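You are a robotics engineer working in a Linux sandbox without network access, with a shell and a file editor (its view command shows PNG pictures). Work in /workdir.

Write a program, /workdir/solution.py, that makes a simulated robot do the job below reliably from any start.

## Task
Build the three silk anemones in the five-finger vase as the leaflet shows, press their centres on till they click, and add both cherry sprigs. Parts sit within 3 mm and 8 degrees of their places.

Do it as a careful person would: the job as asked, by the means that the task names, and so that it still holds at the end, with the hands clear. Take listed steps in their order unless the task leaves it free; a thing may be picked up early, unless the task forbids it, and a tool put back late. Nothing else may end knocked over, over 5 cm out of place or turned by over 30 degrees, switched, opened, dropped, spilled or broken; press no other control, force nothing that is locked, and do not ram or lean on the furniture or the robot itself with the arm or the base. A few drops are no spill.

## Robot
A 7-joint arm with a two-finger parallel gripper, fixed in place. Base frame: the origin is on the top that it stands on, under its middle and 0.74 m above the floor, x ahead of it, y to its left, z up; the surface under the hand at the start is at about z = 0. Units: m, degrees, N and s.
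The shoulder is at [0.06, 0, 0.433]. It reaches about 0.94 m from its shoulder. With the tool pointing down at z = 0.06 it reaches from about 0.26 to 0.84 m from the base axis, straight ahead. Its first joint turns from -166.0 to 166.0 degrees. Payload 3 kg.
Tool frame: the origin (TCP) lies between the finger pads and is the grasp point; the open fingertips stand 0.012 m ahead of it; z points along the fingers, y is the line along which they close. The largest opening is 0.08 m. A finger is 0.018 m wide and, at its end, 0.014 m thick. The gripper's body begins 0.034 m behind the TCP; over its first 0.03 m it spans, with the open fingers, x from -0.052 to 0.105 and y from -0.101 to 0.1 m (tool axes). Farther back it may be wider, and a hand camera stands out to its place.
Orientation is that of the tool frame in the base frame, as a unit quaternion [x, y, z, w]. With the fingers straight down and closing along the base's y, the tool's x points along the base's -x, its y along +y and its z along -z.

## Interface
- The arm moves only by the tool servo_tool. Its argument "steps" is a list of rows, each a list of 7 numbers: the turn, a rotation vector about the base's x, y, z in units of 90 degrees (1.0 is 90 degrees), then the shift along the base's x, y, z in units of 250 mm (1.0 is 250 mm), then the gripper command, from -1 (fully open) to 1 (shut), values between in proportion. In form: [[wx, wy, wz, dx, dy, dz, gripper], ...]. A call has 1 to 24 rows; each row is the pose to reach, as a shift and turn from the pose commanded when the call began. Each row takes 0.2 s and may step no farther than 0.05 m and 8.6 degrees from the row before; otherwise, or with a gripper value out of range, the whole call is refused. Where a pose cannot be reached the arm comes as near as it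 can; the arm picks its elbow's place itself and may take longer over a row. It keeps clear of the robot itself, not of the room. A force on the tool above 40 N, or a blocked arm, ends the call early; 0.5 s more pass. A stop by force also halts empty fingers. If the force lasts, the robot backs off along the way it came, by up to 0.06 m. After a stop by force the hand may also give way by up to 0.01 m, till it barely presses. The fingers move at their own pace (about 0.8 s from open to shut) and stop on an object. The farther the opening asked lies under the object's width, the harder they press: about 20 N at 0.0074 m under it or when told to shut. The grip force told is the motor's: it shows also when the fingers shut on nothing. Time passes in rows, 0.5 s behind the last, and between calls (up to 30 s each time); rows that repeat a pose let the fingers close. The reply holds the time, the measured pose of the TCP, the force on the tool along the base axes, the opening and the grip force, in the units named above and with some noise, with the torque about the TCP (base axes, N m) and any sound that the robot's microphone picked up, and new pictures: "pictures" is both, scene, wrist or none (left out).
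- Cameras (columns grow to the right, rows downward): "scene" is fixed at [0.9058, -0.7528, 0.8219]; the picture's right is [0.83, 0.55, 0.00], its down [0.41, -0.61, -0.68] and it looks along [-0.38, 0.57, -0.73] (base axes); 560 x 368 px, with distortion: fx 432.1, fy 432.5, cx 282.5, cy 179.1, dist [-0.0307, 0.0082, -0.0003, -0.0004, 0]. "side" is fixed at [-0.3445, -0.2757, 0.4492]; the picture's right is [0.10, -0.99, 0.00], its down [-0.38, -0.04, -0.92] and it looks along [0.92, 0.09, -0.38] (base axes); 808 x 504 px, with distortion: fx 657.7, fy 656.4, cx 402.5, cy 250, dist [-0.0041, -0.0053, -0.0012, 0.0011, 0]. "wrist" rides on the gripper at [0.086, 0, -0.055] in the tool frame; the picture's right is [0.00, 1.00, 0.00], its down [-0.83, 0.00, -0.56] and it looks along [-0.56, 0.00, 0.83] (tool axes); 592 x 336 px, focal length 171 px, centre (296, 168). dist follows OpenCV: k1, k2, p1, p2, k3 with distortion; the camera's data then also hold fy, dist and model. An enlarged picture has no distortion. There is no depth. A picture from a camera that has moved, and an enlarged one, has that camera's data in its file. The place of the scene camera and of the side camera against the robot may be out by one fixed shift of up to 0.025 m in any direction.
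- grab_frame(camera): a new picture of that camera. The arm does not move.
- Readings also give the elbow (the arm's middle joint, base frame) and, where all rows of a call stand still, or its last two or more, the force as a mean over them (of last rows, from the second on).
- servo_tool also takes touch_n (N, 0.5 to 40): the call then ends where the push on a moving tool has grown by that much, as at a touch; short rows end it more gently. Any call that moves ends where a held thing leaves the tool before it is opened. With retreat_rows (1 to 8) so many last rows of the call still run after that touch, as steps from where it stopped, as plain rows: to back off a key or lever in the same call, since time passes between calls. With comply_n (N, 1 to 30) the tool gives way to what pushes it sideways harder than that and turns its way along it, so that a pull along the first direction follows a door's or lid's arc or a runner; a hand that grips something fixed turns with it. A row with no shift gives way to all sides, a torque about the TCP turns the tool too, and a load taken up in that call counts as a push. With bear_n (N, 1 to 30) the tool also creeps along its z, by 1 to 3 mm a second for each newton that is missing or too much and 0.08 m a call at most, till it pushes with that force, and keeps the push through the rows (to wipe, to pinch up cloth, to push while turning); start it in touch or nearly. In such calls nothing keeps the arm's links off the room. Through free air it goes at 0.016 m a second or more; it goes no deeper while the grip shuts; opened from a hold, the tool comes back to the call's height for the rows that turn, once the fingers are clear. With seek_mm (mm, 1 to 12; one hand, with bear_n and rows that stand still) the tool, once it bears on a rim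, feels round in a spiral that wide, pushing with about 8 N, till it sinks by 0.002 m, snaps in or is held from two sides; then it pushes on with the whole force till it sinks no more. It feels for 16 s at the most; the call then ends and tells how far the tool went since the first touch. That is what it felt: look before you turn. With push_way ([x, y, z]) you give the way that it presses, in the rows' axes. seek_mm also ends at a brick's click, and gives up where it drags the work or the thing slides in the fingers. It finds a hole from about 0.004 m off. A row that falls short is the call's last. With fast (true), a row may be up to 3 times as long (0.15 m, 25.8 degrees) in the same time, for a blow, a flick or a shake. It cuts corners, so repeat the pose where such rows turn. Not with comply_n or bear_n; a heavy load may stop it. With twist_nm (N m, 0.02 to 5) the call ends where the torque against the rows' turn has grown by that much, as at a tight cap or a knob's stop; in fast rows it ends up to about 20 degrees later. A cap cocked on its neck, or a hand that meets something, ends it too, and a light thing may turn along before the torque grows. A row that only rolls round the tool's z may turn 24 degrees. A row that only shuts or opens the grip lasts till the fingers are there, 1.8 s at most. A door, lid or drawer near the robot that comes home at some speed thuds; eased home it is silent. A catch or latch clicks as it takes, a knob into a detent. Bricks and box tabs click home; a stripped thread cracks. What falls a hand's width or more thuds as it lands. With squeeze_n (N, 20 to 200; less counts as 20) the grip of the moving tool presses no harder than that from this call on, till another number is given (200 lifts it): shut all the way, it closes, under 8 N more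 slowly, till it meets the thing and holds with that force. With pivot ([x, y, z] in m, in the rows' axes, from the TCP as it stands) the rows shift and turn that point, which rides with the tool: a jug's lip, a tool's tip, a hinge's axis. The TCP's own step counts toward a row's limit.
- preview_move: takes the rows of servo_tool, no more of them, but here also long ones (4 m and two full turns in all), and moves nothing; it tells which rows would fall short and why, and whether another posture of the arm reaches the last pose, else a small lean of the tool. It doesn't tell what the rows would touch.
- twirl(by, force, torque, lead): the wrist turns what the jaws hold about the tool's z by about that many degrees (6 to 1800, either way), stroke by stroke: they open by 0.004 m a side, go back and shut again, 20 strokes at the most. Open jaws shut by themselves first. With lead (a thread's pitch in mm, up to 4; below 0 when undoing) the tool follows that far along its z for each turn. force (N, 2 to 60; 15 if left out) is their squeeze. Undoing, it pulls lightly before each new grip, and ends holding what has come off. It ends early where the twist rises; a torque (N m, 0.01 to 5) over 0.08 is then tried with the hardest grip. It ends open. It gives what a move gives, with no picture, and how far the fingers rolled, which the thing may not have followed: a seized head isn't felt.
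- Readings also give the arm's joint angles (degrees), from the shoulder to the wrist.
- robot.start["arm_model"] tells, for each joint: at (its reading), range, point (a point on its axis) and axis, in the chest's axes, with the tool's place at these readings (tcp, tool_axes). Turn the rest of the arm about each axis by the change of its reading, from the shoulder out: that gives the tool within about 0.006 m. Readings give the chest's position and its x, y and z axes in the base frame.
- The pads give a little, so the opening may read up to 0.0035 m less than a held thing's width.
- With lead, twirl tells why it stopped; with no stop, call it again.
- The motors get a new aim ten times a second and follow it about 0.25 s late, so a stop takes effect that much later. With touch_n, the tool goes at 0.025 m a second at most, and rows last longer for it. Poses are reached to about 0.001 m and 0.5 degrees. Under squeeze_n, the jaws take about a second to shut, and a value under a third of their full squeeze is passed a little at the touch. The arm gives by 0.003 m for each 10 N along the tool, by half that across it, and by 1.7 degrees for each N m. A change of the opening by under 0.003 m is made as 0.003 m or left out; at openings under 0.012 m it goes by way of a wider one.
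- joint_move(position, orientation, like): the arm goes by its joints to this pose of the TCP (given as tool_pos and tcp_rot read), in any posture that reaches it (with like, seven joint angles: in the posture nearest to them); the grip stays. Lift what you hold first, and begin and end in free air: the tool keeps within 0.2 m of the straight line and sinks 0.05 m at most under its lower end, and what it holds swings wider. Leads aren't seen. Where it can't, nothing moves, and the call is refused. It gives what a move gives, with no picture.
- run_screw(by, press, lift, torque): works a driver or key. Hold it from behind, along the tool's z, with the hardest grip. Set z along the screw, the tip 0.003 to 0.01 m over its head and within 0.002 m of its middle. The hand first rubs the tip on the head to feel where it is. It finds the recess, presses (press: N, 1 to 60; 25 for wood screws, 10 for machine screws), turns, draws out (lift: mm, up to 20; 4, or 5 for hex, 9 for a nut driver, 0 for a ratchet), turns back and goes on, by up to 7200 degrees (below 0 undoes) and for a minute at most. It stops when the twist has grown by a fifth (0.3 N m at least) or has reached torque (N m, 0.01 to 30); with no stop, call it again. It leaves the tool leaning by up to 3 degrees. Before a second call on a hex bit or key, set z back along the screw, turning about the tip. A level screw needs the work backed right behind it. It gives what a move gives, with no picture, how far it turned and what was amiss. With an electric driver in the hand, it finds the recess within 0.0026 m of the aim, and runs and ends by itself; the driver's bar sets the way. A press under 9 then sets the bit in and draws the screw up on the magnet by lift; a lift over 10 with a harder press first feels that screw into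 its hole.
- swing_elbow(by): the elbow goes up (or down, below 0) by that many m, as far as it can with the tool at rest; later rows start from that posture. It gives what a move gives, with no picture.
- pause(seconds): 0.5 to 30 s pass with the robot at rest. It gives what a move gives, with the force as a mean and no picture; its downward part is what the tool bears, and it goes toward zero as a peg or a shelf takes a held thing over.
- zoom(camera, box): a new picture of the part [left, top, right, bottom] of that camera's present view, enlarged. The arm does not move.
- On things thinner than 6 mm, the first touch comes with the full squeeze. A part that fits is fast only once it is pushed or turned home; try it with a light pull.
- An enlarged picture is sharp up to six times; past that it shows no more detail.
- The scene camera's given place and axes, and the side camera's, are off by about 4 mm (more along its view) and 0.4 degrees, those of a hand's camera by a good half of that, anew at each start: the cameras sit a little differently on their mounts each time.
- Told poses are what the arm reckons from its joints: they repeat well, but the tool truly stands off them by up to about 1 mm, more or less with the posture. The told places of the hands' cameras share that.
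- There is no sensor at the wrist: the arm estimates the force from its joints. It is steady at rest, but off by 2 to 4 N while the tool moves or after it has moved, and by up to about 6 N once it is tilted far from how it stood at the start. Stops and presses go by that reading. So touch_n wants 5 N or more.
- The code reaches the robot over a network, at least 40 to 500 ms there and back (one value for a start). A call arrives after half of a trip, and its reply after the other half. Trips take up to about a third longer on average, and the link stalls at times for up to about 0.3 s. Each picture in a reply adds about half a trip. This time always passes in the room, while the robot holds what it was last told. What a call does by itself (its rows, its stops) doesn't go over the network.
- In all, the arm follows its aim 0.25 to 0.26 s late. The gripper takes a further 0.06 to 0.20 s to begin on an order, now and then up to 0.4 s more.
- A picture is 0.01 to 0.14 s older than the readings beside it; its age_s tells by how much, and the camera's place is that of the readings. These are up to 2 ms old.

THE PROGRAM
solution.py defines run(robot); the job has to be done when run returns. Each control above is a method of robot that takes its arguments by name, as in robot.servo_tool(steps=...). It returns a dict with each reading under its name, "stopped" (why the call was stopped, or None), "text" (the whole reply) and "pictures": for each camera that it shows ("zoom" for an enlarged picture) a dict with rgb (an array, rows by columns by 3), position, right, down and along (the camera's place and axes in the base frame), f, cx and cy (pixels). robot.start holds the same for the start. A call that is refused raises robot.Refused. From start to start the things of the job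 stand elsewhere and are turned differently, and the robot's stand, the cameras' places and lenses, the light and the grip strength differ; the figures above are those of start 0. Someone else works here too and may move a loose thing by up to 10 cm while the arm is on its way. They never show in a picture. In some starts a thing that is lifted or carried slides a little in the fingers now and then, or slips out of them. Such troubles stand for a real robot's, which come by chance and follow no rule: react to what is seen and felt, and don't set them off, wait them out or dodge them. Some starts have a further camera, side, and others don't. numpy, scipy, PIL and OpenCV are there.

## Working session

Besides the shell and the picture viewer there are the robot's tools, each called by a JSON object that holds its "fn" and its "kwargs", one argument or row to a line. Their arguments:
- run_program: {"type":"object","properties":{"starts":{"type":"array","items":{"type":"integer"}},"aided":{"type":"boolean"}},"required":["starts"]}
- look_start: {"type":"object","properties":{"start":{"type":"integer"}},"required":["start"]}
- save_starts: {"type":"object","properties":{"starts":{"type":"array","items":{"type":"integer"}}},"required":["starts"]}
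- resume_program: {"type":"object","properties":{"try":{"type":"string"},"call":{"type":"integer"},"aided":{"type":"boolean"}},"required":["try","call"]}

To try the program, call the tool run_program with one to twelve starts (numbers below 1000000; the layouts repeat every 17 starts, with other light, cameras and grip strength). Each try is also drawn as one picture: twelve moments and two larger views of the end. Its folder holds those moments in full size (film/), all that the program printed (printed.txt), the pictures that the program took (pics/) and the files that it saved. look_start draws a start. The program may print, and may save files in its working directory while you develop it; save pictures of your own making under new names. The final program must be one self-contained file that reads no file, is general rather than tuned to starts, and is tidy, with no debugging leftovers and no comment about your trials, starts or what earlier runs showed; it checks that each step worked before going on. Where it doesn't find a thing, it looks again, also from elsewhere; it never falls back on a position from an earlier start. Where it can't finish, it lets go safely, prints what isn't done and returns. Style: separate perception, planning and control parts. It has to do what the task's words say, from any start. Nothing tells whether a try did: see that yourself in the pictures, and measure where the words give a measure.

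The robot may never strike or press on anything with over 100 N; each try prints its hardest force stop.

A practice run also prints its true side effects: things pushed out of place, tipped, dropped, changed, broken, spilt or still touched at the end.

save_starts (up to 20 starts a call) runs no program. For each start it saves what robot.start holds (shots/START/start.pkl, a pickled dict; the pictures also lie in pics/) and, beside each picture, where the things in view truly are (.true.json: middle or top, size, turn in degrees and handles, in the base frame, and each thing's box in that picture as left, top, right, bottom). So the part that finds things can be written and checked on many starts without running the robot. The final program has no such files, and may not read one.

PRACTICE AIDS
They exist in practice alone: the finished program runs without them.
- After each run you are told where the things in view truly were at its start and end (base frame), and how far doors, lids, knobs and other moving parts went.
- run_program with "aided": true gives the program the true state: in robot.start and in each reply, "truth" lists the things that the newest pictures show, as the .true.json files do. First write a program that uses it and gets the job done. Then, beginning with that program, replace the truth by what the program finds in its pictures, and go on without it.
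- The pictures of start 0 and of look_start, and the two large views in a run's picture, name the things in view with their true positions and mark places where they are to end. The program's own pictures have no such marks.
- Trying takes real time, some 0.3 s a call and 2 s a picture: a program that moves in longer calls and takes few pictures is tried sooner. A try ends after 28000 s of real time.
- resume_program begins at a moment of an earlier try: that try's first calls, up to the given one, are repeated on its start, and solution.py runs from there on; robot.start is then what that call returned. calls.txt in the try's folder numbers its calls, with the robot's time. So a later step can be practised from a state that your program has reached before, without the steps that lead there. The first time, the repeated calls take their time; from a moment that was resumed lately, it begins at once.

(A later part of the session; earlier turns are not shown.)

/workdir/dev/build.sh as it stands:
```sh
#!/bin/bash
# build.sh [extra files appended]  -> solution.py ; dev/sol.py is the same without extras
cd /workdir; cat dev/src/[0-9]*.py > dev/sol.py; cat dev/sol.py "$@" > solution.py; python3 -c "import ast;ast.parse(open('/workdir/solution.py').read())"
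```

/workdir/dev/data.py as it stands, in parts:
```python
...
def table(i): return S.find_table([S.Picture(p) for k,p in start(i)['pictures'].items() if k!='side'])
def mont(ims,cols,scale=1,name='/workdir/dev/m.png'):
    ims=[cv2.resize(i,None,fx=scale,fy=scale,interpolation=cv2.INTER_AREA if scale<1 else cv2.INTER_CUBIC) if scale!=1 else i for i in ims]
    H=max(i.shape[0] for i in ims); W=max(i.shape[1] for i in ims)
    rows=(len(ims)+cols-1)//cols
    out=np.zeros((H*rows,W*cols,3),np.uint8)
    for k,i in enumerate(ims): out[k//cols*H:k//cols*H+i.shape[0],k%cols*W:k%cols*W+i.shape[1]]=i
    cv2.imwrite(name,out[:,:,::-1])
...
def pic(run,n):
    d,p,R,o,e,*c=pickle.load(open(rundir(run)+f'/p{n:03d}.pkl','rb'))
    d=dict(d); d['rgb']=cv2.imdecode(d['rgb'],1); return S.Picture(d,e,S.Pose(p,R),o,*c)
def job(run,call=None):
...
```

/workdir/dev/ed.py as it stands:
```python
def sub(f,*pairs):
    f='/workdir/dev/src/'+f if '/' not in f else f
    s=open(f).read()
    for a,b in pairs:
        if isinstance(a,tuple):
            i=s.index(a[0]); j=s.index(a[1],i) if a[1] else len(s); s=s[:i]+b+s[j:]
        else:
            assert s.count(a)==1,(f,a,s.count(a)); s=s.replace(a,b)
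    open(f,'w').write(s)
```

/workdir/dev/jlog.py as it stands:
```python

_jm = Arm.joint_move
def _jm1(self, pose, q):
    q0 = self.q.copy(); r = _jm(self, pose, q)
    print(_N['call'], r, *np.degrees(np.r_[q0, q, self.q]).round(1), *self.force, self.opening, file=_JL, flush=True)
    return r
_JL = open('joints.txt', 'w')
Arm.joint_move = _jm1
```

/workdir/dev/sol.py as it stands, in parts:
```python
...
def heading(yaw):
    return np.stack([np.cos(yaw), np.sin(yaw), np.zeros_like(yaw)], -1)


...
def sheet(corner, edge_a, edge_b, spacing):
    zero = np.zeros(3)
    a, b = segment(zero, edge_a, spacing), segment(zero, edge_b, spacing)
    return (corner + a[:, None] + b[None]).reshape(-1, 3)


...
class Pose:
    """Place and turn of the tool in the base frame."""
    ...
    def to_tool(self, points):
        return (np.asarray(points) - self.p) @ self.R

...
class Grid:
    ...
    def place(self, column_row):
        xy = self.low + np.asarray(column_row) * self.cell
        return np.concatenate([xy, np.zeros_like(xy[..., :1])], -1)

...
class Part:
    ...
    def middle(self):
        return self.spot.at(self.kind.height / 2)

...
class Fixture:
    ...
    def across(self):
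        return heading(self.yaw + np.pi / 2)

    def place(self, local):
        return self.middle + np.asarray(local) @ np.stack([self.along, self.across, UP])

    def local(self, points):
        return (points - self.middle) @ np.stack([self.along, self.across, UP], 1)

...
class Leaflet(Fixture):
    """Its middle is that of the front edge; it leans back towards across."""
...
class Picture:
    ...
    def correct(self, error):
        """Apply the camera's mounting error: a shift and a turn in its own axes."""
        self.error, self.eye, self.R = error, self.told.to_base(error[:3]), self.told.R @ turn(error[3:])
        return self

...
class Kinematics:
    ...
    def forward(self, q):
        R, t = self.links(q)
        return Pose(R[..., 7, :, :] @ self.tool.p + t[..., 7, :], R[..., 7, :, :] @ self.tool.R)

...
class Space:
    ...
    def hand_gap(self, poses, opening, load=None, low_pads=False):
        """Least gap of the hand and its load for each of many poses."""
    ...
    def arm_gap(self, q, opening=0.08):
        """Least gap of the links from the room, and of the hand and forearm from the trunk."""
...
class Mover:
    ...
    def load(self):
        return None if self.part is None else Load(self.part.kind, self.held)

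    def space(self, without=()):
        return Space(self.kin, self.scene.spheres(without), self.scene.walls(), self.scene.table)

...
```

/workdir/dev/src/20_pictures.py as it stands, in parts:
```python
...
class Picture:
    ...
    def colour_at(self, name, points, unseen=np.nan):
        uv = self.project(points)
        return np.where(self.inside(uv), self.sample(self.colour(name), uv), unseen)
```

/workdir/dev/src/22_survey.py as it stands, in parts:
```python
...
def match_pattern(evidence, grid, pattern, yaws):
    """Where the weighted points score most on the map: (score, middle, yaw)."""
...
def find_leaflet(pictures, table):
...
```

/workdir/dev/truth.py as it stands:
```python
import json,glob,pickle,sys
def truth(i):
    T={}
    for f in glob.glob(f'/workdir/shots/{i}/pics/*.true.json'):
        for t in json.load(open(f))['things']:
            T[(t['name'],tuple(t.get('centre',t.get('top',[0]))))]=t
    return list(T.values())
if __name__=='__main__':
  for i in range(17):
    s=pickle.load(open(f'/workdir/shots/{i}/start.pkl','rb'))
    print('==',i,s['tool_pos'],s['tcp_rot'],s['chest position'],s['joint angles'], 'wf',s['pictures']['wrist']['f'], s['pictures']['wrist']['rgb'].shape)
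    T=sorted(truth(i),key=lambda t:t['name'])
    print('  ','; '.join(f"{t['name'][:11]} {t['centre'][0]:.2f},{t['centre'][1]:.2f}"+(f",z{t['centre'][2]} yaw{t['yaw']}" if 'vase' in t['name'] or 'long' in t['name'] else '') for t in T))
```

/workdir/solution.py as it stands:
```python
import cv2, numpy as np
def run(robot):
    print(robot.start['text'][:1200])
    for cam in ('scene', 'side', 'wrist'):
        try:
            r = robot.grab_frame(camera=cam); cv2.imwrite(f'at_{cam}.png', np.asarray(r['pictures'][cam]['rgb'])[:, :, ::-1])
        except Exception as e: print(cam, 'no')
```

```bash
cd /workdir/dev; python3 - <<'E'
import glob,cv2
from data import *
fs=sorted(glob.glob('/workdir/runs/089_start1017/at_*.png'))
mont([cv2.imread(f)[:,:,::-1] for f in fs],2,1)
j=job('086_start1017',int(sorted(glob.glob('/workdir/runs/086_start1017/state*'))[0][-8:-4])); s=j.scene
print(s.leaflet.middle,np.degrees(s.leaflet.yaw)); print('top corners',s.leaflet.place([[-0.211,0.151,0.265],[0.211,0.151,0.265]]))
k=j.mover.kin; sp=j.mover.space()
for q in ([-6.5, -16.1, 4.7, 151.7, 23.4, 26.5, -5.0],[-2.9, -1.8, 10.5, 157.3, 22.5, 16.6, 2.2],[5.5, 3.2, 2.5, 158.1, 16.6, 10.5, 13.4]):
    q=np.radians(q)[None]; P=k.forward(q); print(P.p, sp.hand_gap(P,0.043), sp.arm_gap(q,0.043))
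tool=S.Pose(P.p[0],P.R[0]); print(tool.to_tool(s.leaflet.place([[-0.211,0.151,0.265],[-0.211,0.12,0.21]])))
E
sed -n '/^def find_leaflet/,/^def /p' src/22_survey.py
```

```text
[0.71169434 0.07980446 0.        ] 181.31186732739323
top corners [[ 0.92609609 -0.06632524  0.265     ]
 [ 0.5042067  -0.07598668  0.265     ]]
[[ 0.52731701 -0.01229865  0.37325745]] [0.05] [0.05]
[[0.4784434  0.04479235 0.24239511]] [0.03099041] [0.04615984]
[[0.47390051 0.04443259 0.2136934 ]] [0.04362782] [0.0429655]
[[-0.46371292  0.06578773  0.00478014]
 [-0.44586288  0.08755104  0.06129328]]
def find_leaflet(pictures, table):
    grid = table.grid(0.005)
    points = grid.points(0.002)
    evidence = solid_share(pictures, points, ["plain"]) * (table.room(points) > 0)
    evidence *= box_gaps(np.array([STAND]) + [[-0.04], [0.04]], points + UP * 0.08) > 0
    evidence -= np.max([picture.colour_at("table", points, 0.0) for picture in pictures], 0)
    half = Leaflet.WIDTH / 2
    pattern = np.vstack([patch((-half, 0.002), (half, 0.15), 0.5), patch((-half, 0.002), (half, 0.016), 0.5),
                         patch((-half, -0.02), (half, -0.002), -0.7),
                         patch((-half - 0.03, -0.01), (-half - 0.002, 0.06), -0.15),
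                         patch((half + 0.002, -0.01), (half + 0.03, 0.06), -0.15)])
    score, middle, yaw = match_pattern(evidence, grid, pattern, np.radians(range(0, 360, 3)))
    return Leaflet(middle, yaw) if score > 1.2 else None


def rod_evidence(pictures, spot, colour, low, high):
```

View /workdir/dev/m.png

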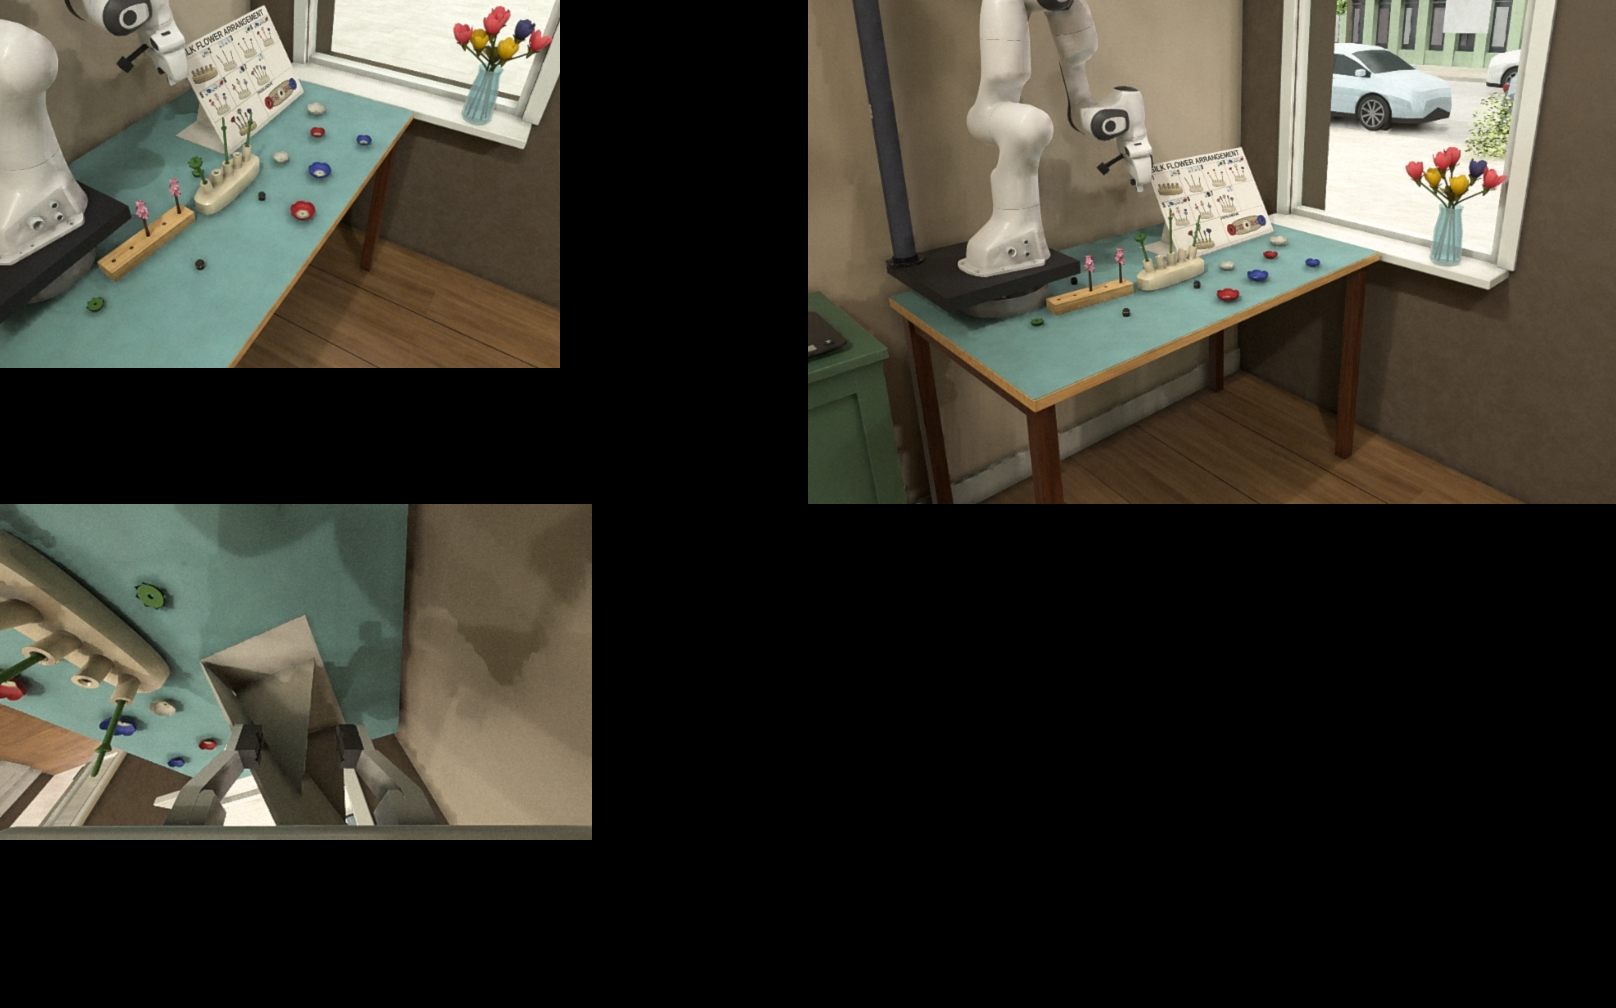

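```bash
cd /workdir/dev; cat > leaf.py <<'E'
import glob,pickle,numpy as np,collections
D=collections.defaultdict(list)
for d in sorted(glob.glob('/workdir/runs/0[4-8]*_start*')):
    fs=sorted(glob.glob(d+'/state*.pkl'))
    if not fs: continue
    n=int(d.split('start')[1].split('_')[0]); seen=[]
    for f in fs:
        try: st=pickle.load(open(f,'rb'))
        except Exception: continue
        if not st.get('leaflet'): continue
        m,y=st['leaflet']; v=(round(m[0]*1e3),round(m[1]*1e3),round(np.degrees(y))%360)
        if v not in seen: seen.append(v); D[n%17].append((d[14:],*v))
for k in sorted(D):
    A=np.array([x[1:] for x in D[k]],float); A[:,2]=(A[:,2]+90)%360-90; med=np.median(A,0); off=np.abs(A-med)
    bad=[(x[0],*x[1:]) for x,o in zip(D[k],off) if o[0]>10 or o[1]>10 or o[2]>3]
    print(k,len(A),med,'bad',len(bad),bad[:6])
E
python3 leaf.py; sed -n '1,/^def find_vase/p' src/22_survey.py
```

```text
0 8 [756.  -66.5  -9. ] bad 0 []
1 9 [ 146. -243.  188.] bad 0 []
2 12 [663.  29.  -8.] bad 0 []
3 12 [845.  12.  12.] bad 0 []
4 15 [836. 161.  -8.] bad 0 []
5 11 [511. 643.  41.] bad 0 []
6 9 [613. -57. -20.] bad 0 []
7 7 [752. -72.  -3.] bad 0 []
8 9 [747. 143.  -6.] bad 0 []
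9 15 [759. -45.  -3.] bad 0 []
10 10 [757. -68.  -4.] bad 0 []
11 9 [824. -46.   5.] bad 0 []
12 11 [822. -15.   8.] bad 2 [('053_start97', 790, 172, 189), ('056_start114', 789, 179, 190)]
13 9 [675. -21.  11.] bad 1 [('073_start183', 632, 169, 191)]
14 15 [ 715. -114.    0.] bad 5 [('056_start116', 712, 78, 181), ('065_start150', 710, 81, 181), ('073_start184', 711, 78, 181), ('085_start1017', 709, 83, 182), ('086_start1017', 712, 80, 181)]
15 8 [853.5  31.   -2. ] bad 0 []
16 10 [587. 630.  57.] bad 0 []


# ======================================================================================
# Perception: finding the things in pictures from above
# ======================================================================================

def solid_share(pictures, points, colours):
    """Above 0 where no picture shows bare table, by the share of them that show these colours."""
    bare = np.array([picture.colour_at("table", points) for picture in pictures])
    share = np.array([sum(picture.colour_at(name, points) for name in colours) for picture in pictures])
    views = np.isfinite(bare).sum(0)
    return (1 - np.nan_to_num(bare).max(0)) * np.minimum(np.nansum(share, 0) / np.maximum(views, 1) * 1.5, 1)


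def patch(low, high, weight, spacing=0.004):
    """Points that fill a rectangle, with weights that sum to the given one."""
    points = sheet(np.array([*low, 0.0]), [high[0] - low[0], 0, 0], [0, high[1] - low[1], 0], spacing)
    return balls(points, weight / len(points))


def bar_pattern(length, width, squareness):
    """Weighted points that score 1 on a lone bar of this size."""
    points = patch((-length / 2 - 0.016, -width / 2 - 0.016), (length / 2 + 0.016, width / 2 + 0.016), 1)[:, :3]

    def within(grow):
        return np.sum(np.abs(points[:, :2] / [length / 2 + grow, width / 2 + grow]) ** squareness, 1) < 1
    inner, band = within(0), within(0.016) & ~within(0)
    return balls(points, inner / inner.sum() - band / band.sum())[inner | band]


def match_pattern(evidence, grid, pattern, yaws):
    """Where the weighted points score most on the map: (score, middle, yaw)."""
    evidence = evidence.astype(np.float32)
    reach = int(np.linalg.norm(pattern[:, :2], axis=1).max() / grid.cell) + 2
    best = (-np.inf, None, None)
    for yaw in yaws:
        cells = np.rint(Fixture(np.zeros(3), yaw).place(pattern[:, :3])[:, :2] / grid.cell).astype(int) + reach
        kernel = np.zeros((2 * reach + 1,) * 2, np.float32)
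        np.add.at(kernel, (cells[:, 1], cells[:, 0]), pattern[:, 3])
        _, score, _, cell = cv2.minMaxLoc(cv2.filter2D(evidence, -1, kernel, borderType=cv2.BORDER_CONSTANT))
        best = max(best, (score, grid.place(np.array(cell, float)), yaw), key=lambda found: found[0])
    smooth = cv2.GaussianBlur(evidence, (0, 0), 1.0)

    def loss(x):
        cells = grid.index(Fixture(best[1] + [x[0], x[1], 0], best[2] + 10 * x[2]).place(pattern[:, :3]))
        return -ndimage.map_coordinates(smooth, cells.T[::-1], order=1) @ pattern[:, 3]
    x = minimize(loss, np.zeros(3), method="Nelder-Mead",
                 options={"initial_simplex": np.eye(4, 3) * 0.003, "xatol": 2e-4, "fatol": 1e-3}).x
    return best[0], best[1] + [x[0], x[1], 0], best[2] + 10 * x[2]


def find_table(pictures):
    grid = Grid(np.array([-1.0, -1.2]), np.array([1.6, 1.4]), 0.01)
    teal = np.array([picture.colour_at("table", grid.points()) for picture in pictures])
    evidence = np.where(np.isfinite(teal).any(0), np.nan_to_num(teal).max(0) - 0.3, 0.0)
    pattern = np.vstack([patch(-Table.HALF, Table.HALF, 3.0, 0.01),
                         patch(-Table.HALF - 0.04, Table.HALF + 0.04, -1.75, 0.01)])
    score, middle, yaw = match_pattern(evidence, grid, pattern, np.radians(range(0, 180, 2)))
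    return Table(middle, yaw) if score > 0.3 else None


def find_vase(pictures, table):
```

```bash
cd /workdir/dev; sed -n '/def colour_at/,/^$/p' src/20_pictures.py; sed -n '/^def bare_views/,/^$/p' src/*.py; cat > leaf2.py <<'E'
from data import *
import collections
R=collections.defaultdict(list)
for d in sorted(glob.glob('/workdir/runs/0[5-8]*_start*')):
    fs=sorted(glob.glob(d+'/state*.pkl'))
    if not fs or not glob.glob(d+'/p006.pkl') or '_from' in d: continue
    n=int(d.split('start')[1].split('_')[0]); run=d[14:]
    try: j=job(run,int(fs[0][-8:-4]))
    except Exception as e: continue
    s=j.scene; P=[pic(run,k) for k in range(1,7)]; L=s.leaflet
    faces=lambda L: L.across@(L.middle+L.across*0.095-s.table.middle)>0
    F=S.Leaflet(L.middle+L.across*0.19,L.yaw+np.pi)
    flipped=not faces(L)
    if flipped: L,F=F,L
    def bare(L):
        pts=L.place(S.sheet(np.array([-0.19,0,0])+L.TOP*0.5,[0.38,0,0],L.TOP*0.45,0.02))
        return np.mean(np.max([p.colour_at('table',pts,0.0) for p in P],0)>0.5)
    R[n%17].append((bare(L),bare(F),flipped,L.across@s.table.across*np.sign(s.table.local(L.middle+L.across*0.095)[1]),s.table.local(L.middle+L.across*0.095)[1]))
for k in sorted(R):
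    A=np.array(R[k]); print(k,len(A),'right max %.2f wrong min %.2f flips %d facing min %.2f side %.2f'%(A[:,0].max(),A[:,1].min(),A[:,2].sum(),A[:,3].min(),np.abs(A[:,4]).min()))
E
python3 leaf2.py
```

```text
    def colour_at(self, name, points, unseen=np.nan):
        uv = self.project(points)
        return np.where(self.inside(uv), self.sample(self.colour(name), uv), unseen)
def bare_views(pictures, point):
    """How many of the pictures show nothing but the table at this point."""
    return sum(picture.colour_at("table", circle(point, UP, 0.004, 8)).mean() > 0.8 for picture in pictures)

0 7 right max 0.00 wrong min 0.01 flips 0 facing min 0.99 side 0.15
1 7 right max 0.00 wrong min 0.04 flips 0 facing min 0.99 side 0.15
2 9 right max 0.00 wrong min 0.00 flips 0 facing min 0.99 side 0.19
3 7 right max 0.00 wrong min 0.00 flips 0 facing min 0.98 side 0.17
4 7 right max 0.00 wrong min 0.00 flips 0 facing min 0.99 side 0.17
5 7 right max 0.00 wrong min 0.00 flips 0 facing min 1.00 side 0.21
6 7 right max 0.00 wrong min 0.04 flips 0 facing min 0.94 side 0.15
7 6 right max 0.00 wrong min 0.03 flips 0 facing min 1.00 side 0.14
8 8 right max 0.00 wrong min 0.00 flips 0 facing min 0.99 side 0.21
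9 10 right max 0.00 wrong min 0.00 flips 0 facing min 1.00 side 0.17
10 7 right max 0.01 wrong min 0.01 flips 0 facing min 1.00 side 0.15
11 7 right max 0.00 wrong min 0.00 flips 0 facing min 1.00 side 0.17
12 8 right max 0.00 wrong min 0.02 flips 0 facing min 0.99 side 0.15
13 8 right max 0.00 wrong min 0.07 flips 0 facing min 0.98 side 0.19
14 11 right max 0.00 wrong min 0.07 flips 3 facing min 1.00 side 0.10
15 7 right max 0.00 wrong min 0.00 flips 0 facing min 1.00 side 0.14
16 8 right max 0.00 wrong min 0.02 flips 0 facing min 0.98 side 0.14
```

```bash
cd /workdir/dev; python3 - <<'E'
from ed import sub
sub('22_survey.py',('''    score, middle, yaw = match_pattern(evidence, grid, pattern, np.radians(range(0, 360, 3)))
    return Leaflet(middle, yaw) if score > 1.2 else None
''','''    score, *place = match_pattern(evidence, grid, pattern, np.radians(range(0, 360, 3)))
    leaflet = Leaflet(*place)
    if (leaflet.place([0, Leaflet.DEPTH / 2, 0]) - table.middle) @ leaflet.across < 0:
        leaflet = Leaflet(leaflet.place([0, Leaflet.DEPTH, 0]), leaflet.yaw + np.pi)
    return leaflet if score > 1.2 else None
'''),('''def find_leaflet(pictures, table):
''','''def find_leaflet(pictures, table):
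    """Its foot looks much the same from the front and from behind; it faces the middle of the table."""
'''))
E
cd ..; dev/build.sh; cd dev; cat > leaf3.py <<'E'
from data import *
import collections
R=collections.defaultdict(list); T=collections.defaultdict(list); K=collections.defaultdict(list)
for d in sorted(glob.glob('/workdir/runs/0[5-8]*_start*')):
    fs=sorted(glob.glob(d+'/state*.pkl'))
    if not fs or not glob.glob(d+'/p006.pkl') or '_from' in d: continue
    n=int(d.split('start')[1].split('_')[0]); run=d[14:]
    try: j=job(run,int(fs[0][-8:-4]))
    except Exception as e: continue
    s=j.scene
    T[n%17].append((*s.table.middle[:2]*1e3,(np.degrees(s.table.yaw)+45)%180-45)); K[n%17].append((*s.rack.middle[:2]*1e3,(np.degrees(s.rack.yaw)+45)%180-45))
    if n%17 in (12,13,14):
        P=[pic(run,k) for k in range(1,7)]
        for p in P: p.correct(j.arm.camera_error)
        L=S.find_leaflet(P,s.table); R[n%17].append((*L.middle[:2]*1e3,(np.degrees(L.yaw)+90)%360-90))
for name,D in (('leaflet',R),('table',T),('rack',K)):
    print(name,[(k,*np.abs(np.array(D[k])-np.median(D[k],0)).max(0).round(1).tolist()) for k in sorted(D)])
E
python3 leaf3.py
```

```text
leaflet [(12, 6.2, 2.9, 0.8), (13, 2.2, 2.5, 0.2), (14, 1.1, 7.9, 1.8)]
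table [(0, 3.5, 0.1, 0.0), (1, 10.0, 5.1, 0.6), (2, 14.9, 4.0, 0.8), (3, 7.5, 9.9, 0.6), (4, 9.8, 9.9, 0.6), (5, 3.4, 3.3, 0.3), (6, 10.0, 9.8, 0.5), (7, 0.9, 5.1, 0.6), (8, 6.9, 6.7, 0.7), (9, 9.9, 10.0, 0.8), (10, 2.1, 10.0, 0.6), (11, 9.0, 10.0, 0.6), (12, 5.0, 0.2, 0.0), (13, 9.4, 8.9, 1.1), (14, 9.2, 9.9, 0.0), (15, 10.0, 0.0, 0.0), (16, 3.5, 3.3, 0.2)]
rack [(0, 2.0, 1.9, 0.3), (1, 2.3, 2.0, 1.1), (2, 5.8, 2.3, 0.7), (3, 1.8, 1.2, 0.4), (4, 2.2, 2.1, 0.8), (5, 2.5, 3.0, 0.1), (6, 2.6, 2.3, 0.5), (7, 2.7, 1.3, 0.3), (8, 1.7, 1.6, 0.2), (9, 3.2, 3.7, 2.2), (10, 1.0, 1.3, 0.4), (11, 2.8, 2.6, 0.8), (12, 1.9, 4.5, 0.4), (13, 2.3, 2.6, 0.5), (14, 2.1, 2.7, 1.2), (15, 1.7, 1.5, 0.3), (16, 2.4, 1.5, 0.2)]
```

```bash
cd /workdir/dev; python3 - <<'E'
from ed import sub
sub('22_survey.py',('''    score, *place = match_pattern(evidence, grid, pattern, np.radians(range(0, 360, 3)))
    leaflet = Leaflet(*place)
    if (leaflet.place([0, Leaflet.DEPTH / 2, 0]) - table.middle) @ leaflet.across < 0:
        leaflet = Leaflet(leaflet.place([0, Leaflet.DEPTH, 0]), leaflet.yaw + np.pi)
    return leaflet if score > 1.2 else None
''','''    score, middle, yaw = match_pattern(evidence, grid, pattern, np.radians(range(0, 360, 3)))
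    back = heading(yaw + np.pi / 2)
    if (middle + back * Leaflet.DEPTH / 2 - table.middle) @ back < 0:
        _, middle, yaw = match_pattern(evidence, grid, pattern, yaw + np.radians(range(174, 187, 3)))
    return Leaflet(middle, yaw) if score > 1.2 else None
'''))
E
cd ..; dev/build.sh; cd dev; python3 leaf3.py | head -1
```

```text
leaflet [(12, 6.2, 2.9, 0.8), (13, 2.2, 2.5, 0.2), (14, 1.1, 2.0, 0.4)]
```

```bash
cd /workdir; dev/build.sh; cp solution.py dev/final_c.py; dev/build.sh dev/dbg.py dev/jlog.py
```

```text
(no output)
```

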